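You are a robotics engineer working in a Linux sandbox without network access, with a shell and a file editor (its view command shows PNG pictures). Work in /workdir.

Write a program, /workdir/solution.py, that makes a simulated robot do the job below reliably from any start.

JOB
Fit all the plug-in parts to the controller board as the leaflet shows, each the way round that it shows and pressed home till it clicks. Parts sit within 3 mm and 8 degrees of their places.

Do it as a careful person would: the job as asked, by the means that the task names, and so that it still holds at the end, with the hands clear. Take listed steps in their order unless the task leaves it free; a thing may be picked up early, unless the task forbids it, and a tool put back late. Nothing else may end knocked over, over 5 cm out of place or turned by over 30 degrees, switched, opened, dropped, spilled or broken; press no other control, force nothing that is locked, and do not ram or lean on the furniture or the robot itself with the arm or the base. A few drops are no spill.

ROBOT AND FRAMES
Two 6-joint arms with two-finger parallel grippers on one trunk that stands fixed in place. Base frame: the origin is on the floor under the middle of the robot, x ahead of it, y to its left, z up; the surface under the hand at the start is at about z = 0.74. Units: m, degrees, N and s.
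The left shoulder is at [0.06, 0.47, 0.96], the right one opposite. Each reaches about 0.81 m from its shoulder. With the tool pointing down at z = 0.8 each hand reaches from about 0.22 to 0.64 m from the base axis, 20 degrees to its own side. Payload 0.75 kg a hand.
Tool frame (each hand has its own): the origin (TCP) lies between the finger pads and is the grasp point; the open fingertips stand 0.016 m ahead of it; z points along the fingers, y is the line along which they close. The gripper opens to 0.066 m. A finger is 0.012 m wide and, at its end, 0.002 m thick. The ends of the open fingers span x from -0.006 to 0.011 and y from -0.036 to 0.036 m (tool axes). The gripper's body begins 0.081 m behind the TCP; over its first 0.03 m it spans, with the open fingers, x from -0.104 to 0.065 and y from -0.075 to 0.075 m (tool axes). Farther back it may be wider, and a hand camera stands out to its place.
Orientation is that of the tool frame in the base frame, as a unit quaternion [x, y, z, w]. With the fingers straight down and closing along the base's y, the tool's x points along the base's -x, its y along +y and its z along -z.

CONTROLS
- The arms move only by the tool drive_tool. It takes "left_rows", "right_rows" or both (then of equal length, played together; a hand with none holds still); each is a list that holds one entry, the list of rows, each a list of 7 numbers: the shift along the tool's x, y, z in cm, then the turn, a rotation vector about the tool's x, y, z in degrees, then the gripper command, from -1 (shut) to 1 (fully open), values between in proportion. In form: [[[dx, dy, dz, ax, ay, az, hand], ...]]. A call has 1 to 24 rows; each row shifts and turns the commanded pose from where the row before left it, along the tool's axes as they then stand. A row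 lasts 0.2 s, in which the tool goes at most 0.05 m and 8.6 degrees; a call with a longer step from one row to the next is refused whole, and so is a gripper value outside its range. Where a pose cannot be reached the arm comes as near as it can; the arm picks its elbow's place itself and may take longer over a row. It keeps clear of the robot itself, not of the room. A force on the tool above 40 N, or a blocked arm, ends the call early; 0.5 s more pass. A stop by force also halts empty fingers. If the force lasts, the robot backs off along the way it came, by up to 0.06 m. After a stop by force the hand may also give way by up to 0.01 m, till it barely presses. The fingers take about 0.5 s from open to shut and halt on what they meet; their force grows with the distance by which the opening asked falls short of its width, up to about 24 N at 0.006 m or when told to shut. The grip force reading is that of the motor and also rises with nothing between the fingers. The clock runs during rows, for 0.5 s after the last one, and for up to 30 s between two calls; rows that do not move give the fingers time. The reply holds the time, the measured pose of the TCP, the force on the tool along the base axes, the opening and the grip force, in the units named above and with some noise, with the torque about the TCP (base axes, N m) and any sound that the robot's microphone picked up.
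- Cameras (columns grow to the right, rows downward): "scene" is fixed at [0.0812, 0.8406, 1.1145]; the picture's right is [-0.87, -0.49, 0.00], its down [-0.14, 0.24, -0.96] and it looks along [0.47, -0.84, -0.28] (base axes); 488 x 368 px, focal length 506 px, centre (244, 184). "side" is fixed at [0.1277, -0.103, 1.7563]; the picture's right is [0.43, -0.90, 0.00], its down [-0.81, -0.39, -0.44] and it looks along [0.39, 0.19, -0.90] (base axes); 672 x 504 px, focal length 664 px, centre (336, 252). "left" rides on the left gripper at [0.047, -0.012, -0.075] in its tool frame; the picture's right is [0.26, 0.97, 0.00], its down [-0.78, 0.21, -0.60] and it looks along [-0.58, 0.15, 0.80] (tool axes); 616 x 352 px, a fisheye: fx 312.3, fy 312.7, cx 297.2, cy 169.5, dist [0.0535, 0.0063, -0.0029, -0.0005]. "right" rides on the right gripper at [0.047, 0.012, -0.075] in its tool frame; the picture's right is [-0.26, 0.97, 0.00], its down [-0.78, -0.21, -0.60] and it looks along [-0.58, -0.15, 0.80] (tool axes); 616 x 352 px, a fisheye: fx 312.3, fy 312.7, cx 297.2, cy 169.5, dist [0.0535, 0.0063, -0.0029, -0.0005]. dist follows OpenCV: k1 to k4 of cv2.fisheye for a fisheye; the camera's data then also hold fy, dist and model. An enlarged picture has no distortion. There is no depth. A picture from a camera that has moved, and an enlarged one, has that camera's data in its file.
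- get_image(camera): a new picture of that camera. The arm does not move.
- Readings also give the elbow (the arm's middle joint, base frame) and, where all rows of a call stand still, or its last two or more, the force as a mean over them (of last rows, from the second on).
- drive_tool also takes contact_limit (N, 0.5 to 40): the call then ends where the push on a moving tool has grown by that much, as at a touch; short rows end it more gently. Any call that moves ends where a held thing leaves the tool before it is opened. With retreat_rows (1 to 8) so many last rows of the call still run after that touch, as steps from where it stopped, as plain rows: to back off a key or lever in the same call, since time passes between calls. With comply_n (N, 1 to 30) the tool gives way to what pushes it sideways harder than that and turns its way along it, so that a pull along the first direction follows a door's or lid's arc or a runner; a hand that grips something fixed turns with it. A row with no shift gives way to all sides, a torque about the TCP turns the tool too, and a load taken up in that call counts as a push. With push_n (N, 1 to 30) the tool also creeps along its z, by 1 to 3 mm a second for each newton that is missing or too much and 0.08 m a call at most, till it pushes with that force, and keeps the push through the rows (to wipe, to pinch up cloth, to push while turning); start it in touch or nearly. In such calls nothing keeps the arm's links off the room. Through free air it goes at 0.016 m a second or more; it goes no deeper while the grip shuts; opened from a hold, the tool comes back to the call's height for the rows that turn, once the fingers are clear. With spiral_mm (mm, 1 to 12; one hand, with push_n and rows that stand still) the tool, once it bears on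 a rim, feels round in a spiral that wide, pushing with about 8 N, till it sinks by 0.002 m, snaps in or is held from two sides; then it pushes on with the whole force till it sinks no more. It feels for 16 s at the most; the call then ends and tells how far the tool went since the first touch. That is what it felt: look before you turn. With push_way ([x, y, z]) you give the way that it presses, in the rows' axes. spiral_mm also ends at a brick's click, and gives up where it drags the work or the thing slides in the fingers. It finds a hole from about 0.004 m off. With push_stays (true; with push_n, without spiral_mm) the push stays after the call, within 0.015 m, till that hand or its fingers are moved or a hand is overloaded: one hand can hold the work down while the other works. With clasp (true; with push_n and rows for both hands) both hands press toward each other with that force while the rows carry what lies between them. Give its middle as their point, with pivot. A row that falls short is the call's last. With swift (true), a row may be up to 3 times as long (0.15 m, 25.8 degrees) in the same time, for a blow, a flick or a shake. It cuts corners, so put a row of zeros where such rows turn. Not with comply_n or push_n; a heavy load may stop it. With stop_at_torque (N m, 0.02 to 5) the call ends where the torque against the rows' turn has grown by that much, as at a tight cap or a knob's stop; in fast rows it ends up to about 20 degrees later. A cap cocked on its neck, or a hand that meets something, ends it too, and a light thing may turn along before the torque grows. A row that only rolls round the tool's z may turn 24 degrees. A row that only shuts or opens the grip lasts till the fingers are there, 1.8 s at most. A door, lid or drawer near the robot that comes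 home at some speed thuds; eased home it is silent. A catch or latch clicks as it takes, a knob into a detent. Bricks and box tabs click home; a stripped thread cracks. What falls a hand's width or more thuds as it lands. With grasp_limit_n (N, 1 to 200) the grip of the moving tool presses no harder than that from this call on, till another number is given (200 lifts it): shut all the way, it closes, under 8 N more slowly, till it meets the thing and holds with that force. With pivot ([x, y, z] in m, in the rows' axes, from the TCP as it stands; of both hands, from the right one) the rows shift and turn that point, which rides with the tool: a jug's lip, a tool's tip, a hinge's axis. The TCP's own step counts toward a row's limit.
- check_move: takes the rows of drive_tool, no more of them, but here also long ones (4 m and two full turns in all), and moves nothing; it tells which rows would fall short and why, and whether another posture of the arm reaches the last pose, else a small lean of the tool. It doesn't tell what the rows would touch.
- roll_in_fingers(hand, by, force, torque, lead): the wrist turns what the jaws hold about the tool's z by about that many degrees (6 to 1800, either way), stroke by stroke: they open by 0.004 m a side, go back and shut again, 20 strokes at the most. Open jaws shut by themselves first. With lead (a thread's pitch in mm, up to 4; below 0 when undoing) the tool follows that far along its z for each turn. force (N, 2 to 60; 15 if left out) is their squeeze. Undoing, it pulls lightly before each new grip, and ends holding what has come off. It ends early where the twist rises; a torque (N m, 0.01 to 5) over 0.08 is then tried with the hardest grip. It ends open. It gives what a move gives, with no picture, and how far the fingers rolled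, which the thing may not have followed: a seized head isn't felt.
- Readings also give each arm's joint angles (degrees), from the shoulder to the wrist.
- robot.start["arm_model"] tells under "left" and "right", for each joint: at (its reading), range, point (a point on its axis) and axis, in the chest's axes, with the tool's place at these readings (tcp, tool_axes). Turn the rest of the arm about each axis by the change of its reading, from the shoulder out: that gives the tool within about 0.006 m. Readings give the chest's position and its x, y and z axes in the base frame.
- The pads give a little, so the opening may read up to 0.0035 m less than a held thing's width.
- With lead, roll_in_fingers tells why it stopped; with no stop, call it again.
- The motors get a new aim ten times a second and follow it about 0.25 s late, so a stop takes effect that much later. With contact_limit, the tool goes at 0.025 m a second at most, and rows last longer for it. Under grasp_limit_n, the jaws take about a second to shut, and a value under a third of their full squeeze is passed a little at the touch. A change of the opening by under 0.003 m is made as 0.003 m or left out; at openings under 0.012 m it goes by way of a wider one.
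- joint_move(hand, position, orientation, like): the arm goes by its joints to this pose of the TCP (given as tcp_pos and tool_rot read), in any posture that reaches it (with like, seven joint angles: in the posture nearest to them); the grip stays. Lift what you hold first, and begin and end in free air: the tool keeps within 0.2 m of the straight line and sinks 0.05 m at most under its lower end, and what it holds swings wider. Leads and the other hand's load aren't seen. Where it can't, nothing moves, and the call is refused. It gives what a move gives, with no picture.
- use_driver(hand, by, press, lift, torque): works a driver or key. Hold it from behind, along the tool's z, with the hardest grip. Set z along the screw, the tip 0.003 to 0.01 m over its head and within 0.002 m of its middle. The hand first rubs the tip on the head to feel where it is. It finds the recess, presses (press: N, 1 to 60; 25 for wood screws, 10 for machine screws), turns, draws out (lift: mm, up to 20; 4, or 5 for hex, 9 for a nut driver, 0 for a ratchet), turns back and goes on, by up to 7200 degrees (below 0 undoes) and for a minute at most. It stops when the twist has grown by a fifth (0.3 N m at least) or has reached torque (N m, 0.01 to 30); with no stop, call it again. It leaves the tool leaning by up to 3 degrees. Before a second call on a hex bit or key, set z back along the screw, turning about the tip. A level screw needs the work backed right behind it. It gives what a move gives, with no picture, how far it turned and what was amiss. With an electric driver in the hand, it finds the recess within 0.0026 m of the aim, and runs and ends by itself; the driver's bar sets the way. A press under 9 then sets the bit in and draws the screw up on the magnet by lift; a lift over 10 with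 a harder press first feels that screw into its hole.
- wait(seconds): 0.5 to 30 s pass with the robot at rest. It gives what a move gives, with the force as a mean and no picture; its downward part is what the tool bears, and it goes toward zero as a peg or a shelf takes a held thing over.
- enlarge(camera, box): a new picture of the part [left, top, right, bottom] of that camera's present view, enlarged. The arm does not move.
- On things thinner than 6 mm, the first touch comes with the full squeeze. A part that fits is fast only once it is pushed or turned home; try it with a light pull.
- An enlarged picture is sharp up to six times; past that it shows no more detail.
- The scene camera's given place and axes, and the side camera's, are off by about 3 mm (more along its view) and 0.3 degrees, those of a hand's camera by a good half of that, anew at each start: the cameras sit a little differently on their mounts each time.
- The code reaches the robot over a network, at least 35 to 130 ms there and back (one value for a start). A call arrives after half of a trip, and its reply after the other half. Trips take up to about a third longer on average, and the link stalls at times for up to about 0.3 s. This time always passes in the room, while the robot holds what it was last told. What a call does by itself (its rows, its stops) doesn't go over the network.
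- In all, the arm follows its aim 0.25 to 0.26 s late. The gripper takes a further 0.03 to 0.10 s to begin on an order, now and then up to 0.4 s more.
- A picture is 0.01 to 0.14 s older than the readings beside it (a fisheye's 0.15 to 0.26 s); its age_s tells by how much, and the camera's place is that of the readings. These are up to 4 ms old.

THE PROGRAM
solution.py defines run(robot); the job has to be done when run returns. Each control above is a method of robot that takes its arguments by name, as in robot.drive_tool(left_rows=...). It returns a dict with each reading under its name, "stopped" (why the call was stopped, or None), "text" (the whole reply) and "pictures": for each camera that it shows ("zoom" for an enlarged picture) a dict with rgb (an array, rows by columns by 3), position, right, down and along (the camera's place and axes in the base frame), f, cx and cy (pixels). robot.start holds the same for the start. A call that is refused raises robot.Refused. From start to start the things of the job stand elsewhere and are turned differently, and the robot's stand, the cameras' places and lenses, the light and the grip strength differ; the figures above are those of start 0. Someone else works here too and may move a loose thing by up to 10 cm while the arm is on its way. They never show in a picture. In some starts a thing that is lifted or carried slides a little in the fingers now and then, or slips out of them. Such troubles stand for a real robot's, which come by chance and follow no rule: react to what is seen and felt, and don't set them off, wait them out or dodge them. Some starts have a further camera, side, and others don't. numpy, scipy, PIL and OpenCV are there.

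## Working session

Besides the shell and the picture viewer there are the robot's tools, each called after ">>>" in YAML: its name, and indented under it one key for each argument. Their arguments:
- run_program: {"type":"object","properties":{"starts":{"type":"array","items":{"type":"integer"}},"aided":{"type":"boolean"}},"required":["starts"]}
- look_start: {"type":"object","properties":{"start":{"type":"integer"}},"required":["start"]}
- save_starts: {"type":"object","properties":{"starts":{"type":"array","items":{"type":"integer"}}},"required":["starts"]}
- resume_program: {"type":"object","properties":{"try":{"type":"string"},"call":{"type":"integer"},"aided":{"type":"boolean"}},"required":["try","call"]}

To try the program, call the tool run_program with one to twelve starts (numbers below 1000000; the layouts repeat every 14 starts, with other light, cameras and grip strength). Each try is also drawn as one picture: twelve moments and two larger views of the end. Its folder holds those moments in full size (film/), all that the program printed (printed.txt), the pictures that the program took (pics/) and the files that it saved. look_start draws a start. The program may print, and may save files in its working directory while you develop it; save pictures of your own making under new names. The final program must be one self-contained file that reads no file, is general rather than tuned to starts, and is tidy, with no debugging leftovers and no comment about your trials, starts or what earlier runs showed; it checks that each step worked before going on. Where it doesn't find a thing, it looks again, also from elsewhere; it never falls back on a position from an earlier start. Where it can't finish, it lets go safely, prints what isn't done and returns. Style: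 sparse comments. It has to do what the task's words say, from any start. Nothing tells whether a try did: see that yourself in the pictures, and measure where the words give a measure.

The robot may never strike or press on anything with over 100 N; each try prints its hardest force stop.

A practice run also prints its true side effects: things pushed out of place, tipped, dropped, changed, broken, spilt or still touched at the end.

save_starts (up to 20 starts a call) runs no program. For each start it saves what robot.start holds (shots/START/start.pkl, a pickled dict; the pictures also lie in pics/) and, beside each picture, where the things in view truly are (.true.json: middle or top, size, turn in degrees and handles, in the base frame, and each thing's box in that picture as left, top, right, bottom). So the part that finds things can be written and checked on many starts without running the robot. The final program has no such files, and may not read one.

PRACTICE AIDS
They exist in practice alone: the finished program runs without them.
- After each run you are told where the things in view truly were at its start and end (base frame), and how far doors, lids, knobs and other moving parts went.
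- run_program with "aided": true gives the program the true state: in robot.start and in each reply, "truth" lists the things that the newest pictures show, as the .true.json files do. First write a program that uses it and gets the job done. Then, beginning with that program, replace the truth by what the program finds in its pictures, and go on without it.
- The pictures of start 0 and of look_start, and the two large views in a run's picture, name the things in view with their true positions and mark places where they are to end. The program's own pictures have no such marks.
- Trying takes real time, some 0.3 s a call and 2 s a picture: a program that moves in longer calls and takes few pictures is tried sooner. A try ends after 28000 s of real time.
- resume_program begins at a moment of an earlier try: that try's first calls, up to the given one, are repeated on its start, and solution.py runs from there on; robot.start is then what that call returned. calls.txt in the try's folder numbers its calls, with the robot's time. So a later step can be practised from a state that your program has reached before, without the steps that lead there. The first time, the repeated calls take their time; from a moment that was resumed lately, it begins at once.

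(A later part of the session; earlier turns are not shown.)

>>> run_program:
  starts: [347,340,345,348,336,341]

```text
start 347: the program ran to its end; ended at 402 s after 280 calls; force stops 0; side effects: none; picture: runs/036_start347/film.png
truly, at the start (base frame, m): controller board middle [0.577, 0.017, 0.772], turned 3.0 degrees; red driver module middle [0.727, 0.351, 0.747], turned -16.0 degrees; heat sink middle [0.693, 0.409, 0.748], turned -93.0 degrees; green terminal plug middle [0.491, 0.256, 0.758], turned -160.0 degrees; purple driver module middle [0.575, 0.396, 0.759], turned 28.0 degrees; heat sink middle [0.507, 0.306, 0.76], turned -167.0 degrees; green terminal plug middle [0.393, 0.387, 0.746], turned 0.0 degrees; blue driver module middle [0.59, 0.205, 0.759], turned -87.0 degrees; heat sink middle [0.515, 0.21, 0.76], turned 54.0 degrees; green terminal plug middle [0.495, 0.157, 0.758], turned 111.0 degrees; yellow driver module middle [0.607, 0.16, 0.759], turned 171.0 degrees; heat sink middle [0.669, 0.166, 0.76], turned -151.0 degrees; green terminal plug middle [0.432, 0.004, 0.758], turned 11.0 degrees; teal processor module middle [0.675, -0.169, 0.759], turned -81.0 degrees; white regulator module middle [0.54, -0.27, 0.761], turned -104.0 degrees; orange relay middle [0.615, -0.09, 0.76], turned 169.0 degrees
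truly, at the end (base frame, m): controller board middle [0.501, 0.045, 0.772], turned 2.0 degrees; red driver module middle [0.727, 0.351, 0.747], turned -16.0 degrees; heat sink middle [0.693, 0.409, 0.748], turned -93.0 degrees; green terminal plug middle [0.49, 0.256, 0.758], turned -160.0 degrees; purple driver module middle [0.575, 0.396, 0.759], turned 28.0 degrees; heat sink middle [0.507, 0.307, 0.76], turned -167.0 degrees; green terminal plug middle [0.393, 0.387, 0.746], turned 0.0 degrees; blue driver module middle [0.59, 0.205, 0.759], turned -87.0 degrees; heat sink middle [0.515, 0.211, 0.76], turned 54.0 degrees; green terminal plug middle [0.494, 0.158, 0.758], turned 111.0 degrees; yellow driver module middle [0.607, 0.16, 0.759], turned 171.0 degrees; heat sink middle [0.669, 0.166, 0.76], turned -151.0 degrees; green terminal plug middle [0.475, -0.115, 0.758], turned 74.0 degrees; teal processor module middle [0.674, -0.169, 0.759], turned -81.0 degrees; white regulator module middle [0.539, -0.27, 0.761], turned -104.0 degrees; orange relay middle [0.615, -0.09, 0.76], turned 169.0 degrees

start 340: the program ran to its end; ended at 597 s after 398 calls; force stops 0; side effects: none; picture: runs/036_start340/film.png
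truly, at the start (base frame, m): controller board middle [0.576, 0.007, 0.772], turned -176.0 degrees; red driver module middle [0.64, 0.38, 0.759], turned 158.0 degrees; heat sink middle [0.594, 0.297, 0.76], turned 157.0 degrees; green terminal plug middle [0.448, 0.317, 0.758], turned 68.0 degrees; purple driver module middle [0.52, 0.34, 0.759], turned -111.0 degrees; heat sink middle [0.546, 0.255, 0.76], turned -127.0 degrees; green terminal plug middle [0.438, 0.148, 0.758], turned 22.0 degrees; blue driver module middle [0.637, 0.22, 0.759], turned 26.0 degrees; heat sink middle [0.515, 0.232, 0.76], turned 167.0 degrees; green terminal plug middle [0.482, 0.18, 0.758], turned 71.0 degrees; yellow driver module middle [0.674, 0.149, 0.759], turned -16.0 degrees; heat sink middle [0.613, 0.174, 0.76], turned -108.0 degrees; green terminal plug middle [0.437, -0.121, 0.758], turned -148.0 degrees; teal processor module middle [0.606, -0.141, 0.759], turned 18.0 degrees; white regulator module middle [0.52, -0.26, 0.761], turned 121.0 degrees; orange relay middle [0.526, -0.13, 0.76], turned 158.0 degrees
truly, at the end (base frame, m): controller board middle [0.504, 0.026, 0.772], turned -179.0 degrees; red driver module middle [0.638, 0.381, 0.759], turned 158.0 degrees; heat sink middle [0.592, 0.298, 0.76], turned 157.0 degrees; green terminal plug middle [0.446, 0.318, 0.758], turned 68.0 degrees; purple driver module middle [0.518, 0.341, 0.759], turned -111.0 degrees; heat sink middle [0.544, 0.256, 0.76], turned -127.0 degrees; green terminal plug middle [0.436, 0.148, 0.758], turned 21.0 degrees; blue driver module middle [0.635, 0.221, 0.759], turned 26.0 degrees; heat sink middle [0.513, 0.233, 0.76], turned 167.0 degrees; green terminal plug middle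 [0.48, 0.18, 0.758], turned 71.0 degrees; yellow driver module middle [0.672, 0.15, 0.759], turned -16.0 degrees; heat sink middle [0.611, 0.175, 0.76], turned -108.0 degrees; green terminal plug middle [0.435, -0.121, 0.758], turned -148.0 degrees; teal processor module middle [0.603, -0.14, 0.759], turned 18.0 degrees; white regulator module middle [0.518, -0.259, 0.761], turned 121.0 degrees; orange relay middle [0.524, -0.13, 0.76], turned 158.0 degrees

start 345: the program ran to its end; ended at 376 s after 253 calls; force stops 0; side effects: none; picture: runs/036_start345/film.png
truly, at the start (base frame, m): controller board middle [0.576, 0.049, 0.772], turned -178.0 degrees; red driver module middle [0.575, 0.305, 0.759], turned 111.0 degrees; heat sink middle [0.666, 0.384, 0.76], turned 178.0 degrees; green terminal plug middle [0.466, 0.27, 0.758], turned 155.0 degrees; purple driver module middle [0.626, 0.376, 0.759], turned 102.0 degrees; heat sink middle [0.514, 0.256, 0.76], turned -130.0 degrees; green terminal plug middle [0.348, 0.356, 0.746], turned -147.0 degrees; blue driver module middle [0.586, -0.084, 0.759], turned -174.0 degrees; heat sink middle [0.649, 0.192, 0.76], turned -1.0 degrees; green terminal plug middle [0.425, 0.238, 0.758], turned -165.0 degrees; yellow driver module middle [0.602, 0.176, 0.759], turned 73.0 degrees; heat sink middle [0.606, 0.239, 0.76], turned -170.0 degrees; green terminal plug middle [0.435, 0.319, 0.758], turned 171.0 degrees; teal processor module middle [0.559, -0.151, 0.759], turned 6.0 degrees; white regulator module middle [0.721, -0.211, 0.749], turned 171.0 degrees; orange relay middle [0.502, -0.12, 0.76], turned 133.0 degrees
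truly, at the end (base frame, m): controller board middle [0.503, 0.066, 0.772], turned -179.0 degrees; red driver module middle [0.575, 0.305, 0.759], turned 111.0 degrees; heat sink middle [0.666, 0.384, 0.76], turned 178.0 degrees; green terminal plug middle [0.466, 0.27, 0.758], turned 154.0 degrees; purple driver module middle [0.626, 0.376, 0.759], turned 102.0 degrees; heat sink middle [0.514, 0.256, 0.76], turned -130.0 degrees; green terminal plug middle [0.348, 0.356, 0.746], turned -147.0 degrees; blue driver module middle [0.586, -0.084, 0.759], turned -174.0 degrees; heat sink middle [0.649, 0.192, 0.76], turned -1.0 degrees; green terminal plug middle [0.425, 0.238, 0.758], turned -165.0 degrees; yellow driver module middle [0.602, 0.176, 0.759], turned 73.0 degrees; heat sink middle [0.606, 0.239, 0.76], turned -170.0 degrees; green terminal plug middle [0.435, 0.319, 0.758], turned 171.0 degrees; teal processor module middle [0.559, -0.151, 0.759], turned 6.0 degrees; white regulator module middle [0.721, -0.211, 0.749], turned 171.0 degrees; orange relay middle [0.502, -0.12, 0.76], turned 133.0 degrees

start 348: the program ran to its end; ended at 501 s after 332 calls; force stops 0; side effects: none; picture: runs/036_start348/film.png
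truly, at the start (base frame, m): controller board middle [0.55, -0.009, 0.772], turned 173.0 degrees; red driver module middle [0.708, 0.265, 0.747], turned -51.0 degrees; heat sink middle [0.52, 0.299, 0.76], turned 27.0 degrees; green terminal plug middle [0.446, 0.301, 0.758], turned -97.0 degrees; purple driver module middle [0.527, 0.361, 0.759], turned -22.0 degrees; heat sink middle [0.602, 0.286, 0.76], turned 84.0 degrees; green terminal plug middle [0.265, 0.347, 0.746], turned 0.0 degrees; blue driver module middle [0.515, 0.122, 0.759], turned -16.0 degrees; heat sink middle [0.579, 0.229, 0.76], turned -101.0 degrees; green terminal plug middle [0.441, 0.116, 0.758], turned 106.0 degrees; yellow driver module middle [0.589, 0.141, 0.759], turned 167.0 degrees; heat sink middle [0.528, 0.186, 0.76], turned 105.0 degrees; green terminal plug middle [0.45, 0.154, 0.758], turned 165.0 degrees; teal processor module middle [0.52, -0.162, 0.759], turned 29.0 degrees; white regulator module middle [0.723, -0.269, 0.749], turned -160.0 degrees; orange relay middle [0.58, -0.172, 0.76], turned -177.0 degrees
truly, at the end (base frame, m): controller board middle [0.525, -0.015, 0.772], turned 173.0 degrees; red driver module middle [0.708, 0.265, 0.747], turned -51.0 degrees; heat sink middle [0.517, 0.299, 0.76], turned 27.0 degrees; green terminal plug middle [0.443, 0.3, 0.758], turned -97.0 degrees; purple driver module middle [0.524, 0.361, 0.759], turned -22.0 degrees; heat sink middle [0.599, 0.286, 0.76], turned 84.0 degrees; green terminal plug middle [0.265, 0.347, 0.746], turned 0.0 degrees; blue driver module middle [0.512, 0.122, 0.759], turned -16.0 degrees; heat sink middle [0.576, 0.229, 0.76], turned -101.0 degrees; green terminal plug middle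 [0.438, 0.116, 0.758], turned 106.0 degrees; yellow driver module middle [0.586, 0.141, 0.759], turned 167.0 degrees; heat sink middle [0.525, 0.186, 0.76], turned 105.0 degrees; green terminal plug middle [0.447, 0.153, 0.758], turned 164.0 degrees; teal processor module middle [0.516, -0.163, 0.759], turned 28.0 degrees; white regulator module middle [0.723, -0.269, 0.749], turned -160.0 degrees; orange relay middle [0.577, -0.172, 0.76], turned -177.0 degrees

start 336: the program ran to its end; ended at 527 s after 341 calls; force stops 0; side effects: none; picture: runs/036_start336/film.png
truly, at the start (base frame, m): controller board middle [0.559, 0.03, 0.772], turned -90.0 degrees; red driver module middle [0.631, 0.382, 0.759], turned 159.0 degrees; heat sink middle [0.547, 0.268, 0.76], turned 130.0 degrees; green terminal plug middle [0.444, 0.16, 0.758], turned -56.0 degrees; purple driver module middle [0.617, 0.273, 0.759], turned 42.0 degrees; heat sink middle [0.673, 0.327, 0.76], turned 122.0 degrees; green terminal plug middle [0.424, 0.044, 0.758], turned 131.0 degrees; blue driver module middle [0.513, 0.221, 0.759], turned -23.0 degrees; heat sink middle [0.611, 0.216, 0.76], turned 135.0 degrees; green terminal plug middle [0.442, 0.112, 0.758], turned 76.0 degrees; yellow driver module middle [0.673, 0.24, 0.759], turned 44.0 degrees; heat sink middle [0.643, 0.169, 0.76], turned -150.0 degrees; green terminal plug middle [0.428, 0.276, 0.758], turned -90.0 degrees; teal processor module middle [0.614, -0.166, 0.759], turned 124.0 degrees; white regulator module middle [0.646, -0.303, 0.761], turned -125.0 degrees; orange relay middle [0.509, -0.191, 0.76], turned 132.0 degrees
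truly, at the end (base frame, m): controller board middle [0.555, 0.03, 0.772], turned -90.0 degrees; red driver module middle [0.629, 0.382, 0.759], turned 159.0 degrees; heat sink middle [0.545, 0.268, 0.76], turned 130.0 degrees; green terminal plug middle [0.434, 0.234, 0.758], turned -54.0 degrees; purple driver module middle [0.615, 0.273, 0.759], turned 42.0 degrees; heat sink middle [0.671, 0.327, 0.76], turned 122.0 degrees; green terminal plug middle [0.422, 0.044, 0.758], turned 131.0 degrees; blue driver module middle [0.511, 0.221, 0.759], turned -23.0 degrees; heat sink middle [0.609, 0.216, 0.76], turned 135.0 degrees; green terminal plug middle [0.416, 0.215, 0.758], turned 51.0 degrees; yellow driver module middle [0.671, 0.24, 0.759], turned 44.0 degrees; heat sink middle [0.641, 0.169, 0.76], turned -150.0 degrees; green terminal plug middle [0.426, 0.276, 0.758], turned -90.0 degrees; teal processor module middle [0.612, -0.167, 0.759], turned 124.0 degrees; white regulator module middle [0.644, -0.303, 0.761], turned -125.0 degrees; orange relay middle [0.507, -0.191, 0.76], turned 132.0 degrees

start 341: the program ran to its end; ended at 213 s after 143 calls; force stops 0; side effects: none; picture: runs/036_start341/film.png
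truly, at the start (base frame, m): controller board middle [0.522, 0.015, 0.772], turned 18.0 degrees; red driver module middle [0.635, 0.303, 0.759], turned 133.0 degrees; heat sink middle [0.561, 0.414, 0.747], turned -174.0 degrees; green terminal plug middle [0.431, 0.16, 0.758], turned 122.0 degrees; purple driver module middle [0.533, 0.307, 0.759], turned 165.0 degrees; heat sink middle [0.572, 0.275, 0.76], turned -54.0 degrees; green terminal plug middle [0.477, 0.374, 0.758], turned -8.0 degrees; blue driver module middle [0.669, 0.208, 0.759], turned -5.0 degrees; heat sink middle [0.601, 0.164, 0.76], turned -84.0 degrees; green terminal plug middle [0.424, 0.339, 0.758], turned -106.0 degrees; yellow driver module middle [0.555, 0.181, 0.759], turned -110.0 degrees; heat sink middle [0.511, 0.192, 0.76], turned 19.0 degrees; green terminal plug middle [0.431, 0.197, 0.758], turned 145.0 degrees; teal processor module middle [0.671, -0.142, 0.759], turned -39.0 degrees; white regulator module middle [0.551, -0.268, 0.761], turned 70.0 degrees; orange relay middle [0.554, -0.178, 0.76], turned 92.0 degrees
truly, at the end (base frame, m): controller board middle [0.507, 0.031, 0.772], turned 17.0 degrees; red driver module middle [0.634, 0.304, 0.759], turned 133.0 degrees; heat sink middle [0.561, 0.414, 0.747], turned -174.0 degrees; green terminal plug middle [0.431, 0.161, 0.758], turned 122.0 degrees; purple driver module middle [0.532, 0.308, 0.759], turned 165.0 degrees; heat sink middle [0.571, 0.276, 0.76], turned -54.0 degrees; green terminal plug middle [0.477, 0.375, 0.758], turned -8.0 degrees; blue driver module middle [0.668, 0.209, 0.759], turned -5.0 degrees; heat sink middle [0.6, 0.165, 0.76], turned -84.0 degrees; green terminal plug middle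 [0.424, 0.34, 0.758], turned -106.0 degrees; yellow driver module middle [0.554, 0.182, 0.759], turned -110.0 degrees; heat sink middle [0.51, 0.193, 0.76], turned 19.0 degrees; green terminal plug middle [0.431, 0.198, 0.758], turned 145.0 degrees; teal processor module middle [0.67, -0.141, 0.759], turned -39.0 degrees; white regulator module middle [0.55, -0.267, 0.761], turned 70.0 degrees; orange relay middle [0.553, -0.178, 0.76], turned 92.0 degrees
```

```bash
cd /workdir; for s in 347 340 345 348 336 341; do echo == $s; grep -E " (shift|pull|push|away|SETBACK|!!|Error)|check" runs/036_start$s/out.txt | grep -v haul | cut -c1-150; done; grep haul runs/036_start347/out.txt | cut -c1-140 | head -40
```

```text
== 347
 157.2 shift -80.0 36.0 0.0 709.16 free -4.0 32.0 0.0 754.49 now 757.45 757.45
 217.8 shift -80.0 36.0 0.0 709.16 free -80.0 32.0 0.0 711.45 now 757.45 757.45
 217.8 pull left -3.21 -80.0 32.0 0.0 w 4.16 tilt 44.00 at -30.5 6.0 27.1
 274.1 #26 check left 0.68 -76.9 32.4 -0.2 0.0 -0.1 -0.4
 274.1 shift -1.9 6.5 0.0 709.16 free -1.9 2.5 0.0 711.45 now 713.86 693.77
 274.1 away 78.1 -29.5 0.0
 274.1 push left -0.71 59.4 -22.4 0.0 tilt 40.00 q 63.3 37.8 104.0 -68.9 35.8 115.4
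 294.6 !! left None stopped in row 3 (left hand): the arm was blocked (hand on something outside); the commanded pose is now the measured one
 304.2 #27 check left 0.68 0.6 -0.2 0.0 0.0 -0.1 -0.0
 304.2 away 78.1 -29.5 0.0
 304.2 push left -0.71 59.4 -22.4 0.0 tilt 40.00 q 63.3 37.8 104.0 -68.9 35.8 115.4
 325.2 !! left None stopped in row 3 (left hand): the arm was blocked (hand on something outside); the commanded pose is now the measured one
 334.8 #28 check left 0.68 1.2 -0.1 0.0 0.0 -0.1 -0.2
 334.8 away 77.0 -29.4 0.0
 334.8 push left -0.71 58.3 -22.3 0.0 tilt 40.00 q 63.1 37.7 104.1 -69.2 35.5 115.3
 357.2 !! left None stopped in row 3 (left hand): the arm was blocked (hand on something outside); the commanded pose is now the measured one
 366.8 #29 check left 0.67 0.6 -0.1 -0.0 0.0 -0.1 -0.1
 366.8 away 77.0 -29.4 0.0
 366.8 push left -0.71 58.3 -22.3 0.0 tilt 40.00 q 63.1 37.7 104.1 -69.2 35.5 115.3
 389.0 !! left None stopped in row 3 (left hand): the arm was blocked (hand on something outside); the commanded pose is now the measured one
 398.6 #30 check left 0.68 1.0 -0.4 0.1 -0.0 -0.1 -0.2
== 340
 165.8 shift -72.0 -40.0 0.0 712.01 free -76.0 16.0 0.0 714.06 now 757.35 757.35
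 165.8 pull left -2.71 -76.0 16.0 0.0 w 4.16 tilt 48.00 at 30.5 6.0 27.1
 195.7 !! left None stopped in row 3 (left hand): the arm was blocked; the commanded pose is now the measured one
 205.1 #19 check left 0.65 23.2 -7.3 -0.0 0.0 0.0 -0.6
 205.1 shift -48.2 -45.2 0.0 712.01 free -52.2 10.8 0.0 714.06 now 740.45 736.73
 205.1 pull left -3.06 -52.2 10.8 0.0 w 4.16 tilt 32.00 at 30.5 6.8 25.8
 226.5 !! left None stopped in row 3 (left hand): the arm was blocked; the commanded pose is now the measured one
 236.3 #20 check left 0.64 16.4 -5.9 0.2 0.0 0.1 -0.6
 236.3 shift -31.3 -49.7 0.0 712.01 free -35.3 6.3 0.0 714.06 now 729.14 722.26
 236.3 pull left -3.35 -35.3 6.3 0.0 w 4.16 tilt 36.00 at 9.5 6.9 25.8
 261.2 !! left None stopped in row 3 (left hand): the arm was blocked; the commanded pose is now the measured one
 270.4 #21 check left 0.64 13.5 -4.3 0.0 0.0 0.1 -0.8
 270.4 shift -17.4 -53.0 0.0 712.01 free -21.4 3.0 0.0 714.06 now 726.44 710.80
 270.4 pull right -3.51 -21.4 3.0 0.0 w 4.16 tilt 28.00 at 49.5 5.3 25.7
 300.1 !! right None stopped in row 3 (right hand): the arm was blocked; the commanded pose is now the measured one
 314.3 #22 check left 0.65 0.3 0.2 0.2 0.0 0.1 -0.0
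 314.3 shift -17.4 -53.0 0.0 712.01 free -21.4 3.0 0.0 714.06 now 726.44 710.80
 314.3 pull left -3.44 -21.4 3.0 0.0 w 4.16 tilt 16.00 at 49.5 6.8 24.2
 335.5 !! left None stopped in row 3 (left hand): the arm was blocked; the commanded pose is now the measured one
 344.2 #23 check left 0.63 5.1 -1.2 0.2 0.0 0.1 -0.4
 344.2 shift -12.3 -53.9 0.0 712.01 free -16.3 2.1 0.0 714.06 now 723.96 706.68
 344.2 pull right -3.52 -16.3 2.1 0.0 w 4.16 tilt 28.00 at 49.5 5.3 25.7
 372.4 !! right None stopped in row 3 (right hand): the arm was blocked; the commanded pose is now the measured one
 385.6 #24 check left 0.64 0.2 -0.1 0.1 0.0 0.1 0.0
 385.6 shift -12.3 -53.9 0.0 712.01 free -16.3 2.1 0.0 714.06 now 723.96 706.68
 385.6 pull right -3.33 -16.3 2.1 0.0 w 4.16 tilt 44.00 at 30.5 6.0 27.1
 412.2 !! right None stopped in row 3 (right hand): the arm was blocked; the commanded pose is now the measured one
 426.7 #25 check left 0.64 0.7 -0.2 0.2 0.0 0.1 -0.0
 426.7 shift -12.3 -53.9 0.0 712.01 free -16.3 2.1 0.0 714.06 now 723.96 706.68
 426.7 pull right -3.27 -16.3 2.1 0.0 w 4.16 tilt 48.00 at 9.5 6.0 27.0
 448.6 !! right None stopped in row 3 (right hand): the arm was blocked; the commanded pose is now the measured one
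 462.1 #26 check left 0.64 0.6 -0.3 0.1 0.0 0.1 -0.0
 462.1 shift -12.3 -53.9 0.0 712.01 free -16.3 2.1 0.0 714.06 now 723.96 706.68
 462.1 pull left -3.23 -16.3 2.1 0.0 w 4.16 tilt 52.00 at -9.5 6.0 27.0
 488.8 !! left None stopped in row 3 (left hand): the arm was blocked; the commanded pose is now the measured one
 498.6 #27 check left 0.61 13.2 -4.6 0.2 -0.1 0.1 -0.3
 498.6 away 73.1 -17.8 0.0
 498.6 push left -0.73 53.7 -13.0 0.0 tilt 40.00 q 62.8 38.9 101.6 -72.5 30.1 49.9
 515.8 !! left None stopped in row 3 (left hand): the arm was blocked; the commanded pose is now the measured one
 524.6 #28 check left 0.62 -0.1 -0.2 -0.0 -0.1 0.1 0.0
 524.6 away 73.1 -17.8 0.0
 524.6 push left -0.73 53.7 -13.0 0.0 tilt 40.00 q 62.8 38.9 101.6 -72.5 30.1 49.9
 539.1 !! left None stopped in row 3 (left hand): the arm was blocked; the commanded pose is now the measured one
 548.0 #29 check left 0.61 -0.5 0.0 0.1 -0.0 0.1 -0.0
 548.0 away 73.1 -17.8 0.0
 548.0 push left -0.73 53.7 -13.0 0.0 tilt 40.00 q 62.8 38.9 101.6 -72.5 30.1 49.9
 561.6 !! left None stopped in row 3 (left hand): the arm was blocked; the commanded pose is now the measured one
 570.4 #30 check left 0.61 -0.8 -0.1 0.0 -0.0 0.1 -0.0
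 570.4 away 73.1 -17.8 0.0
 570.4 push left -0.73 53.7 -13.0 0.0 tilt 40.00 q 62.8 38.9 101.6 -72.5 30.1 49.9
 585.0 !! left None stopped in row 3 (left hand): the arm was blocked; the commanded pose is now the measured one
 593.7 #31 check left 0.61 -1.1 0.1 -0.3 -0.1 0.1 -0.0
== 345
 169.5 shift -64.0 40.0 0.0 707.32 free -76.0 24.0 0.0 708.07 now 762.04 762.04
 169.5 pull left -2.98 -76.0 24.0 0.0 w 4.16 tilt 44.00 at 30.5 6.0 27.1
 228.3 #19 check left 0.65 73.8 -19.4 0.3 0.2 0.1 -1.2
 228.3 shift 9.6 19.6 0.0 707.32 free -2.4 3.6 0.0 708.07 now 712.96 692.51
 228.3 away 73.6 -20.4 0.0
 228.3 push left -0.71 54.3 -15.1 0.0 tilt 40.00 q 62.4 39.4 99.8 -64.2 40.8 115.6
 253.6 !! left None stopped in row 3 (left hand): the arm was blocked (hand on something outside); the commanded pose is now the measured one
 263.9 #20 check left 0.65 -0.5 -0.1 0.3 0.1 0.1 0.0
 263.9 away 73.6 -20.4 0.0
 263.9 push left -0.71 54.3 -15.1 0.0 tilt 40.00 q 62.4 39.4 99.8 -64.2 40.8 115.6
 292.7 !! left None stopped in row 3 (left hand): the arm was blocked (hand on something outside); the commanded pose is now the measured one
 302.7 #21 check left 0.65 -0.9 -0.1 0.3 0.1 0.1 -0.0
 302.7 away 73.6 -20.4 0.0
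 302.7 push left -0.71 54.3 -15.1 0.0 tilt 40.00 q 62.4 39.4 99.8 -64.2 40.8 115.6
 329.8 !! left None stopped in row 3 (left hand): the arm was blocked (hand on something outside); the commanded pose is now the measured one
 339.8 #22 check left 0.65 -1.3 0.1 0.0 0.1 0.1 -0.0
 339.8 away 72.4 -20.3 0.0
 339.8 push left -0.72 53.1 -14.9 0.0 tilt 45.00 q 61.3 37.3 109.2 -90.8 32.4 69.2
 362.6 !! left None stopped in row 3 (left hand): the arm was blocked; the commanded pose is now the measured one
 372.7 #23 check left 0.64 -0.1 -0.0 0.0 0.2 -0.1 -0.0
== 348
 168.0 shift -40.0 -8.0 0.0 708.32 free -40.0 -8.0 0.0 708.32 now 737.12 737.12
 168.0 pull right -3.95 -40.0 -8.0 0.0 w 4.16 tilt 32.00 at 30.5 5.2 25.8
 195.3 !! right None stopped in row 3 (right hand): the arm was blocked; the commanded pose is now the measured one
 205.1 #19 check right 0.68 11.9 4.8 -0.3 0.0 0.1 -0.0
 205.1 shift -27.7 -4.3 0.0 708.32 free -27.7 -4.3 0.0 708.32 now 727.56 725.56
 205.1 pull right -4.12 -27.7 -4.3 0.0 w 4.16 tilt 28.00 at 30.5 5.3 25.7
 228.0 !! right None stopped in row 3 (right hand): the arm was blocked; the commanded pose is now the measured one
 237.1 #20 check right 0.65 3.3 1.1 0.2 -0.1 -0.1 0.0
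 237.1 shift -24.3 -3.6 0.0 708.32 free -24.3 -3.6 0.0 708.32 now 725.03 722.58
 237.1 pull left -3.86 -24.3 -3.6 0.0 w 4.16 tilt 32.00 at 49.5 6.8 25.8
 261.1 !! left None stopped in row 3 (left hand): the arm was blocked; the commanded pose is now the measured one
 275.5 #21 check right 0.68 2.3 -0.1 -0.2 -0.0 0.1 -0.1
 275.5 shift -22.0 -3.9 0.0 708.32 free -22.0 -3.9 0.0 708.32 now 725.03 720.92
 275.5 pull right -3.75 -22.0 -3.9 0.0 w 4.16 tilt 44.00 at 30.5 6.0 27.1
 302.5 !! right None stopped in row 3 (right hand): the arm was blocked; the commanded pose is now the measured one
 312.4 #22 check right 0.68 4.4 2.5 -0.2 0.0 0.1 -0.1
 312.4 shift -17.3 -1.8 0.0 708.32 free -17.3 -1.8 0.0 708.32 now 718.27 716.19
 312.4 pull right -4.03 -17.3 -1.8 0.0 w 21.00 tilt 8.00 at 84.0 9.6 25.5
 336.0 !! right None stopped in row 3 (right hand): the arm was blocked; the commanded pose is now the measured one
 346.0 #23 check right 0.68 0.3 -0.1 -0.1 -0.0 0.1 0.0
 346.0 shift -17.3 -1.8 0.0 708.32 free -17.3 -1.8 0.0 708.32 now 718.27 716.19
 346.0 pull left -3.99 -17.3 -1.8 0.0 w 4.16 tilt 32.00 at 49.5 6.8 25.8
 373.7 !! left None stopped in row 3 (left hand): the arm was blocked; the commanded pose is now the measured one
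 386.7 #24 check right 0.68 0.4 -0.1 0.1 -0.0 0.1 -0.0
 386.7 shift -17.3 -1.8 0.0 708.32 free -17.3 -1.8 0.0 708.32 now 718.27 716.19
 386.7 pull right -3.92 -17.3 -1.8 0.0 w 4.16 tilt 44.00 at 30.5 6.0 27.1
 410.6 !! right None stopped in row 3 (right hand): the arm was blocked; the commanded pose is now the measured one
 420.5 #25 check right 0.65 1.3 -0.1 0.3 -0.1 -0.1 -0.0
 420.5 shift -16.1 -2.0 0.0 708.32 free -16.1 -2.0 0.0 708.32 now 718.27 715.27
 420.5 pull left -3.59 -16.1 -2.0 0.0 w 4.16 tilt 48.00 at 49.5 6.0 27.0
 446.5 !! left None stopped in row 3 (left hand): the arm was blocked; the commanded pose is now the measured one
 459.6 #26 check right 0.68 0.0 0.3 -0.1 -0.0 0.1 0.0
 459.6 shift -16.1 -2.0 0.0 708.32 free -16.1 -2.0 0.0 708.32 now 718.27 715.27
 459.6 pull right -3.40 -16.1 -2.0 0.0 w 4.16 tilt 56.00 at 30.5 6.0 27.0
 486.1 !! right None stopped in row 2 (right hand): the arm was blocked; the commanded pose is now the measured one
 497.0 #27 check right 0.64 1.1 0.5 0.1 -0.1 -0.1 -0.1
 497.0 away 25.1 6.5 0.0
== 336
 166.3 shift -40.0 -8.0 0.0 694.69 free -12.0 -8.0 0.0 711.98 now 720.79 720.79
 184.1 shift -40.0 -8.0 0.0 694.69 free -12.0 -8.0 0.0 711.98 now 720.79 720.79
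 226.6 !! left None stopped in row 9 (left hand): the held thing left the tool; the commanded pose is now the measured one
 226.6 SETBACK the left arm was stopped
 255.0 shift -40.0 -8.0 0.0 694.69 free -28.0 -8.0 0.0 701.98 now 720.79 720.79
 255.0 pull left -3.57 -28.0 -8.0 0.0 w 24.40 tilt 28.00 at 8.2 -43.0 25.7
 280.5 !! left None stopped in row 3 (left hand): the arm was blocked; the commanded pose is now the measured one
 289.8 #30 check left 0.64 -0.2 -1.7 0.2 0.1 -0.1 -0.2
 289.8 shift -38.3 -8.1 0.0 694.69 free -26.3 -8.1 0.0 701.98 now 720.79 719.39
 289.8 pull left -3.44 -26.3 -8.1 0.0 w 24.40 tilt 28.00 at 8.2 -43.0 25.7
 311.9 !! left None stopped in row 3 (left hand): the arm was blocked; the commanded pose is now the measured one
 320.8 #31 check left 0.60 0.2 -0.4 -0.0 -0.0 -0.1 0.0
 320.8 shift -38.3 -8.1 0.0 694.69 free -26.3 -8.1 0.0 701.98 now 720.79 719.39
 320.8 pull left -3.07 -26.3 -8.1 0.0 w 24.40 tilt 44.00 at 8.5 -43.0 26.0
 345.4 !! left None stopped in row 3 (left hand): the arm was blocked; the commanded pose is now the measured one
 354.9 #32 check left 0.63 -0.0 -0.6 0.2 0.0 -0.1 -0.0
 354.9 shift -38.3 -8.1 0.0 694.69 free -26.3 -8.1 0.0 701.98 now 720.79 719.39
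 354.9 pull left -3.06 -26.3 -8.1 0.0 w 24.40 tilt 44.00 at 8.5 -43.0 26.0
 372.6 !! left None stopped in row 3 (left hand): the arm was blocked; the commanded pose is now the measured one
 382.2 #33 check left 0.60 -0.1 -0.8 0.3 -0.0 -0.1 0.0
 382.2 shift -38.3 -8.1 0.0 694.69 free -26.3 -8.1 0.0 701.98 now 720.79 719.39
 382.2 pull right -3.00 -26.3 -8.1 0.0 w 24.40 tilt 44.00 at 6.5 -43.0 26.0
 413.5 !! right None stopped in row 3 (right hand): the arm was blocked; the commanded pose is now the measured one
 427.8 #34 check left 0.59 0.4 -1.4 0.1 0.0 -0.1 0.0
 427.8 shift -36.9 -7.7 0.0 694.69 free -24.9 -7.7 0.0 701.98 now 718.31 718.18
 427.8 pull right -2.83 -24.9 -7.7 0.0 w 24.40 tilt 44.00 at 6.5 -43.0 26.0
 464.1 !! right None stopped in row 3 (right hand): the arm was blocked; the commanded pose is now the measured one
 477.4 #35 check left 0.60 0.2 -0.7 0.1 0.1 -0.1 -0.0
 477.4 shift -36.9 -7.7 0.0 694.69 free -24.9 -7.7 0.0 701.98 now 718.31 718.18
 477.4 pull right -1.48 -24.9 -7.7 0.0 w 24.40 tilt 56.00 at 7.5 -43.0 27.0
 508.8 !! right None stopped in row 3 (right hand): the arm was blocked; the commanded pose is now the measured one
 523.8 #36 check left 0.60 0.2 -1.3 0.1 -0.0 -0.0 -0.0
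 523.8 away 4.4 0.6 0.0
== 341
 162.1 shift -16.0 24.0 0.0 692.33 free -16.0 16.0 0.0 696.14 now 715.17 715.17
 162.1 pull left -3.55 -16.0 16.0 0.0 w 11.30 tilt 12.00 at -39.4 53.0 25.6
 209.5 #19 check left 0.67 -9.6 19.3 0.7 -0.2 -0.3 -1.0
 209.5 shift -0.7 8.6 0.0 692.33 free -0.7 4.6 0.0 694.03 now 696.14 694.44
 209.5 away 15.3 -15.4 0.0
 234.2   haul -0.5 0.5 0.0 push -7.4 3.0 0.0 F 23.0 -15.2 -6.8 off 1.2 -3.9 0.8 0.8 0.4 0.1 w 4.10
 235.3   haul -1.0 0.8 0.0 push -9.0 3.5 0.0 F 23.5 -15.0 -0.7 off 1.2 -3.9 0.7 1.0 0.6 -0.0 w 4.30
 236.5   haul -1.2 0.9 0.0 push -10.7 3.9 0.0 F 17.1 -11.3 -0.2 off 1.3 -4.2 0.8 1.0 0.5 -0.1 w 4.30
 237.6   haul -2.2 1.4 0.0 push -12.5 4.4 0.0 F 22.2 -13.0 -1.0 off 0.9 -3.6 0.5 0.9 0.4 0.0 w 4.30
 238.8   haul -4.0 2.5 0.0 push -14.0 4.7 0.0 F 25.9 -13.5 0.6 off 0.5 -2.8 -0.0 0.8 0.5 -0.0 w 4.10
 239.9   haul -4.5 3.0 0.0 push -15.0 4.7 0.0 F 23.3 -12.1 -0.5 off 0.7 -4.2 0.2 0.7 0.5 -0.1 w 4.10
 241.1   haul -7.0 4.5 0.0 push -16.8 4.8 0.0 F 25.4 -12.0 0.3 off -0.1 -2.4 -0.7 0.5 0.2 -0.0 w 4.10
 242.2   haul -9.0 5.4 0.0 push -17.6 4.3 0.0 F 26.7 -10.6 0.6 off -0.1 -3.2 -0.6 0.3 0.4 0.1 w 4.10
 243.4   haul -11.0 6.4 0.0 push -18.8 3.9 0.0 F 28.5 -10.6 -0.1 off -0.3 -3.2 -0.7 0.2 0.3 -0.1 w 4.10
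 244.5   haul -13.0 7.6 0.0 push -19.9 3.3 0.0 F 27.6 -9.1 1.5 off -0.4 -3.2 -1.0 0.3 0.3 -0.2 w 4.10
 245.7   haul -16.6 8.8 0.0 push -21.1 2.6 0.0 F 27.6 -9.4 -0.4 off -0.6 -1.8 -1.4 0.1 0.3 -0.3 w 4.10
 246.8   haul -20.6 10.2 0.0 push -21.6 1.7 0.0 F 27.4 -7.5 0.7 off -0.6 -1.5 -1.3 -0.1 0.2 -0.3 w 4.10
 248.0   haul -23.6 10.9 0.0 push -21.8 0.8 0.0 F 28.5 -7.0 -0.3 off 0.0 -2.3 -0.7 -0.2 0.1 -0.3 w 4.10
 249.2   haul -28.6 12.4 0.0 push -22.5 0.4 0.0 F 26.5 -6.7 0.8 off -0.4 -0.2 -0.9 -0.2 0.1 -0.4 w 4.10
 250.3   haul -33.1 13.5 0.0 push -22.1 -0.3 0.0 F 26.6 -5.5 1.1 off 0.2 -0.5 -0.4 -0.2 0.4 -0.1 w 4.10
 251.4   haul -37.6 14.7 0.0 push -21.9 -0.5 0.0 F 27.1 -6.2 0.1 off 0.5 -0.4 0.1 -0.4 0.2 -0.3 w 4.10
 252.6   haul -41.9 15.9 0.0 push -21.5 -0.5 0.0 F 26.9 -5.9 -0.8 off 1.0 -0.3 0.3 -0.5 0.2 -0.2 w 4.10
 253.8   haul -46.7 17.0 0.0 push -21.2 -0.2 0.0 F 28.5 -6.7 -1.1 off 1.3 0.4 0.7 -0.4 0.6 -0.2 w 4.10
 254.9   haul -50.0 18.4 0.0 push -20.5 0.4 0.0 F 27.4 -7.9 -0.4 off 1.7 -0.7 0.9 -0.3 0.5 0.0 w 4.10
 256.1   haul -53.6 19.6 0.0 push -20.4 1.2 0.0 F 26.5 -8.2 0.3 off 1.9 -0.5 0.9 -0.4 0.5 -0.1 w 4.10
 257.2   haul -58.2 21.5 0.0 push -20.2 2.0 0.0 F 25.3 -8.4 -1.1 off 1.6 0.5 0.4 -0.2 0.5 -0.1 w 4.10
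 258.4   haul -62.2 23.2 0.0 push -19.4 2.6 0.0 F 26.4 -8.6 0.1 off 1.5 -0.0 0.7 -0.3 0.6 -0.1 w 4.30
 259.5   haul -65.6 24.9 0.0 push -19.0 3.2 0.0 F 25.0 -10.4 -0.4 off 1.5 -0.7 0.7 -0.2 0.6 -0.1 w 4.10
 260.7   haul -69.7 26.9 0.0 push -18.9 3.8 0.0 F 23.9 -10.5 -0.3 off 1.2 -0.0 0.1 -0.0 0.5 -0.1 w 4.30
 261.8   haul -72.1 28.3 0.0 push -18.4 4.1 0.0 F 25.5 -10.5 0.2 off 1.4 -1.9 0.4 -0.0 0.6 -0.0 w 4.10
 263.0   haul -74.7 29.7 0.0 push -18.9 4.6 0.0 F 25.9 -10.5 -0.2 off 1.2 -1.8 0.0 -0.0 0.7 0.0 w 4.10
 264.1   haul -78.6 32.0 0.0 push -19.4 4.9 0.0 F 24.3 -10.3 0.3 off -0.0 -0.7 -0.5 -0.0 0.6 -0.0 w 4.10
 288.5   haul 0.4 -6.8 0.0 push 7.5 -2.8 0.0 F -7.8 2.3 1.8 off 1.8 -5.3 -3.4 0.7 0.1 0.2 w 0.00
 289.7   haul 0.5 -8.3 -0.0 push 9.1 -0.1 0.0 F -13.5 2.7 2.5 off 5.1 -6.0 -3.2 1.1 0.3 0.4 w 0.00
 290.9   haul 0.4 -6.4 -0.0 push 12.1 2.8 0.0 F -15.9 2.2 1.1 off 7.2 -4.2 -2.0 0.6 0.7 0.7 w 0.00
 292.1   haul 0.5 -5.5 -0.0 push 15.3 4.7 0.0 F -19.8 0.8 1.2 off 7.5 -3.5 -0.5 0.4 0.7 0.3 w 0.00
 293.3   haul 0.8 -5.0 -0.0 push 18.2 6.3 0.0 F -21.2 -2.0 0.7 off 7.3 -3.0 0.1 0.3 0.8 0.0 w 0.00
 294.6   haul 0.3 -3.5 -0.0 push 20.8 7.6 0.0 F -1.1 2.4 0.8 off 8.4 -1.6 0.3 0.0 1.0 -0.1 w 0.00
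 318.4   haul 0.5 -6.5 -0.0 push 7.5 -2.8 0.0 F -11.4 4.4 1.5 off 3.6 -5.0 -1.1 0.7 0.5 -0.1 w 0.00
 319.6   haul 0.5 -6.2 -0.0 push 9.1 -0.3 0.0 F -12.7 2.3 2.0 off 6.7 -4.2 -1.5 0.4 0.5 0.1 w 0.00
 320.7   haul 0.5 -5.8 -0.0 push 12.0 1.6 0.0 F -15.7 1.6 1.5 off 7.0 -3.8 -1.1 0.3 0.7 0.4 w 0.00
 321.9   haul 0.5 -5.6 -0.0 push 14.9 3.4 0.0 F -19.6 0.7 1.8 off 7.0 -3.6 -0.6 0.4 0.8 0.2 w 0.00
 323.0   haul 0.6 -5.1 -0.0 push 17.7 5.0 0.0 F -19.6 -1.9 0.9 off 7.1 -3.1 -0.4 0.2 0.9 -0.0 w 0.00
 324.2   haul 1.2 -4.3 -0.0 push 20.4 6.4 0.0 F -23.4 0.9 1.0 off 6.7 -2.3 -0.1 0.1 0.9 -0.6 w 0.00
 325.2   haul 0.9 -2.0 -0.0 push 22.8 7.4 0.0 F -0.5 1.8 -0.7 off 8.3 -0.1 0.7 -0.3 1.2 -0.4 w 0.00
```

```bash
cd /workdir && for s in 340 348 336; do echo == $s; grep -E "haul|!!" runs/036_start$s/out.txt | cut -c1-120 | awk '/!!/{n++} n<2' | tail -42; done; cat exp/pull*.py 2>/dev/null | head -60; ls exp
```

```text
== 340
 182.8   haul -1.8 1.2 0.0 push -7.8 1.6 0.0 F 21.9 -13.3 -5.6 off 0.3 -2.9 -0.2 0.9 0.2 0.1 w 4.20
 184.0   haul -2.5 1.7 0.0 push -8.9 1.5 0.0 F 19.1 -11.2 -8.9 off 0.2 -4.1 -0.0 0.9 0.2 0.1 w 4.20
 185.2   haul -2.9 1.9 0.0 push -10.6 1.2 0.0 F 22.0 -10.3 -7.2 off 0.2 -4.5 -0.0 0.9 0.2 0.1 w 4.20
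 186.3   haul -4.3 2.7 0.0 push -12.4 1.0 0.0 F 24.0 -10.2 -7.2 off -0.2 -3.5 -0.8 0.9 0.2 0.1 w 4.30
 187.5   haul -4.6 2.7 0.0 push -13.8 0.4 0.0 F 24.2 -9.4 -6.4 off 0.0 -4.9 -0.4 0.8 0.2 0.1 w 4.20
 188.7   haul -5.8 3.2 0.0 push -15.8 -0.1 0.0 F 19.0 -6.1 -5.9 off -0.3 -3.9 -0.8 0.8 0.1 0.1 w 4.20
 189.8   haul -6.8 3.2 0.0 push -17.4 -0.8 0.0 F 24.8 -5.7 -6.5 off -0.3 -4.1 -0.4 0.7 0.0 0.2 w 4.20
 191.0   haul -9.6 4.0 0.0 push -19.0 -1.3 0.0 F 26.7 -6.4 -5.1 off -0.7 -2.5 -1.0 0.4 -0.1 0.1 w 4.20
 192.2   haul -13.6 4.6 0.0 push -19.7 -2.1 0.0 F 28.3 -6.0 -4.6 off -0.7 -1.3 -1.1 0.3 0.1 -0.0 w 4.30
 193.3   haul -17.6 5.1 0.0 push -19.9 -2.9 0.0 F 26.2 -3.6 -4.4 off -0.4 -1.3 -0.9 0.3 0.1 0.1 w 4.20
 194.5   haul -21.7 5.7 0.0 push -20.0 -3.6 0.0 F 26.6 -3.0 -4.2 off -0.4 -1.0 -0.7 0.3 -0.1 0.1 w 4.20
 195.7 !! left None stopped in row 3 (left hand): the arm was blocked; the commanded pose is now the measured one
 195.7   haul -23.9 5.7 0.0 push -20.1 -4.1 0.0 F 0.8 -2.4 -0.7 off 0.4 -2.9 -0.1 0.3 -0.1 0.3 w 4.20
 214.4   haul -0.3 0.2 0.0 push -7.8 1.6 0.0 F 20.2 -14.1 -7.1 off 1.1 -4.2 0.5 0.8 0.5 -0.1 w 4.20
 215.6   haul -0.5 0.2 0.0 push -9.6 2.0 0.0 F 23.7 -13.6 -6.9 off 1.1 -4.4 0.5 0.9 0.5 -0.0 w 4.20
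 216.8   haul -1.8 1.1 0.0 push -11.5 2.3 0.0 F 24.0 -11.8 -7.3 off 0.3 -3.3 -0.0 1.0 0.4 0.1 w 4.20
 217.9   haul -2.7 1.5 0.0 push -12.8 2.2 0.0 F 24.8 -12.2 -6.9 off 0.1 -4.0 0.1 0.9 0.4 0.2 w 4.20
 219.1   haul -4.0 2.2 0.0 push -14.4 2.0 0.0 F 25.3 -13.0 -5.2 off -0.2 -3.6 -0.2 0.9 0.4 0.3 w 4.20
 220.3   haul -4.9 2.6 0.0 push -15.8 1.6 0.0 F 23.7 -9.1 -4.3 off -0.3 -4.2 -0.2 0.8 0.2 0.3 w 4.20
 221.4   haul -5.9 3.3 0.0 push -17.5 1.2 0.0 F 27.7 -10.7 -4.6 off -0.7 -4.1 -0.6 0.7 0.2 0.3 w 4.20
 222.6   haul -9.1 4.2 0.0 push -19.1 0.5 0.0 F 25.8 -6.2 -6.5 off -1.3 -2.1 -1.1 0.6 -0.0 0.4 w 4.20
 223.8   haul -10.4 4.4 0.0 push -19.7 -0.5 0.0 F 27.3 -7.0 -5.4 off -0.9 -4.0 -0.6 0.6 0.0 0.4 w 4.20
 224.9   haul -13.4 4.8 -0.0 push -21.2 -1.3 0.0 F 23.8 -2.6 -3.9 off -1.2 -2.3 -0.6 0.6 -0.0 0.4 w 4.20
== 348
 182.3   haul -0.3 -0.3 0.0 push -7.8 -1.6 0.0 F 16.8 9.2 -7.9 off 1.0 4.3 0.4 -0.7 0.2 -0.0 w 4.20
 183.5   haul -0.3 -0.3 0.0 push -9.7 -1.8 0.0 F 20.9 12.4 -6.6 off 1.0 4.5 0.4 -1.2 0.3 0.0 w 4.20
 184.7   haul -1.0 -0.3 0.0 push -11.6 -2.1 0.0 F 18.7 8.2 -7.2 off 1.1 4.0 0.2 -1.1 0.4 -0.2 w 4.20
 185.8   haul -1.2 -0.6 0.0 push -13.3 -2.3 0.0 F 21.6 12.0 -6.5 off 1.0 4.3 0.1 -1.1 0.5 -0.1 w 4.20
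 187.0   haul -1.9 -1.1 0.0 push -15.1 -2.5 0.0 F 18.9 7.2 -5.7 off 0.7 4.0 -0.3 -1.1 0.3 -0.3 w 4.20
 188.2   haul -2.0 -1.2 0.0 push -16.8 -2.5 0.0 F 22.7 8.6 0.7 off 0.8 4.5 -0.2 -1.1 0.3 -0.3 w 4.20
 189.3   haul -2.2 -1.3 0.0 push -18.8 -2.5 0.0 F 25.1 8.7 -0.4 off 0.7 4.5 -0.3 -1.1 0.3 -0.3 w 4.20
 190.5   haul -4.0 -2.0 0.0 push -20.7 -2.5 0.0 F 23.8 5.1 0.0 off 0.1 3.1 -0.6 -0.9 0.3 -0.2 w 4.20
 191.7   haul -5.0 -2.4 0.0 push -21.9 -2.1 0.0 F 26.4 7.8 0.0 off 0.1 3.9 -0.7 -0.9 0.2 -0.2 w 4.20
 192.8   haul -7.2 -3.0 0.0 push -23.4 -1.7 0.0 F 28.1 6.5 0.5 off -0.1 2.8 -1.2 -0.6 0.1 -0.2 w 4.20
 194.0   haul -9.3 -3.3 0.0 push -24.4 -1.2 0.0 F 28.6 6.3 -0.2 off -0.0 3.1 -1.0 -0.5 -0.0 -0.2 w 4.20
 195.3 !! right None stopped in row 3 (right hand): the arm was blocked; the commanded pose is now the measured one
 195.3   haul -12.5 -4.0 0.0 push -25.5 -0.6 0.0 F -1.3 0.5 -3.4 off -0.5 1.9 -0.8 -0.5 -0.2 -0.2 w 4.20
 216.0   haul -0.3 -0.2 0.0 push -7.9 -1.2 0.0 F 16.8 9.9 -2.4 off -0.8 -4.4 0.3 0.7 -0.3 -0.1 w 4.20
 217.2   haul -0.3 -0.3 0.0 push -9.8 -1.4 0.0 F 13.7 5.5 -3.9 off -0.9 -4.6 0.3 1.0 -0.3 -0.2 w 4.20
 218.3   haul -0.4 -0.3 0.0 push -11.7 -1.6 0.0 F 22.4 10.3 -3.8 off -0.9 -4.5 0.3 1.0 -0.3 -0.3 w 4.20
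 219.5   haul -0.4 -0.3 0.0 push -13.7 -1.8 0.0 F 22.6 10.3 -3.3 off -0.9 -4.5 0.2 1.2 -0.5 -0.3 w 4.20
 220.7   haul -0.7 -0.4 0.0 push -15.7 -2.0 0.0 F 18.5 5.3 -3.6 off -0.8 -4.2 0.1 1.1 -0.4 -0.4 w 4.20
 221.9   haul -0.9 -0.6 0.0 push -17.5 -2.2 0.0 F 25.9 9.0 -2.8 off -0.8 -4.4 -0.1 1.0 -0.3 -0.4 w 4.20
 223.1   haul -1.1 -0.5 0.0 push -19.4 -2.2 0.0 F 22.0 5.5 -6.4 off -0.8 -4.4 0.1 1.2 -0.4 -0.4 w 4.20
 224.2   haul -2.8 -1.0 0.0 push -21.3 -2.4 0.0 F 20.3 2.0 0.6 off -0.4 -3.0 -0.3 0.8 -0.2 -0.4 w 4.20
 225.4   haul -2.9 -1.1 0.0 push -22.5 -2.3 0.0 F 29.5 10.2 0.8 off -0.7 -4.5 -0.2 1.1 -0.3 -0.4 w 4.20
 226.6   haul -3.2 -1.1 0.0 push -24.4 -2.3 0.0 F 26.9 5.3 1.2 off -0.7 -4.4 -0.3 1.1 -0.3 -0.4 w 4.20
== 336
 226.6 !! left None stopped in row 9 (left hand): the held thing left the tool; the commanded pose is now the measured o
 272.4   haul -0.2 -0.2 0.0 push -7.7 -2.2 0.0 F 17.7 -6.0 -5.2 off -0.9 -4.4 -0.6 0.8 0.4 -0.1 w 24.50
 273.6   haul -0.3 -0.2 0.0 push -9.5 -2.6 0.0 F 15.9 -4.7 -7.5 off -0.9 -4.6 -0.6 1.0 0.4 -0.2 w 24.50
 274.7   haul -0.4 -0.6 0.0 push -11.4 -3.1 0.0 F 20.1 -5.4 -5.3 off -0.7 -4.5 -0.4 1.0 0.3 -0.2 w 24.50
 275.9   haul -0.4 -0.7 -0.0 push -13.3 -3.4 0.0 F 23.8 -5.6 -3.9 off -0.6 -4.6 -0.3 1.2 0.4 -0.2 w 24.50
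 277.0   haul -0.5 -0.7 0.0 push -15.3 -3.7 0.0 F 21.5 -2.2 -6.9 off -0.6 -4.5 -0.4 1.4 0.3 -0.2 w 24.50
 278.2   haul -2.1 -0.5 0.0 push -17.3 -3.9 0.0 F 17.4 1.8 -6.5 off -0.7 -3.1 -0.7 1.0 0.1 -0.1 w 24.60
 279.3   haul -2.0 -0.6 0.0 push -18.5 -4.3 0.0 F 25.3 -1.8 -4.9 off -0.9 -4.5 -0.8 1.1 0.1 -0.0 w 24.50
bundle.py
devarm.py
devlog.py
e1.py
e10.py
e11.py
e12.py
e13.py
e14.py
e15.py
e2.py
e20.py
e3.py
e4.py
e5.py
e6.py
e7.py
e8.py
e9.py
lab.py
pmodels.py
some.py
wrap.py
```

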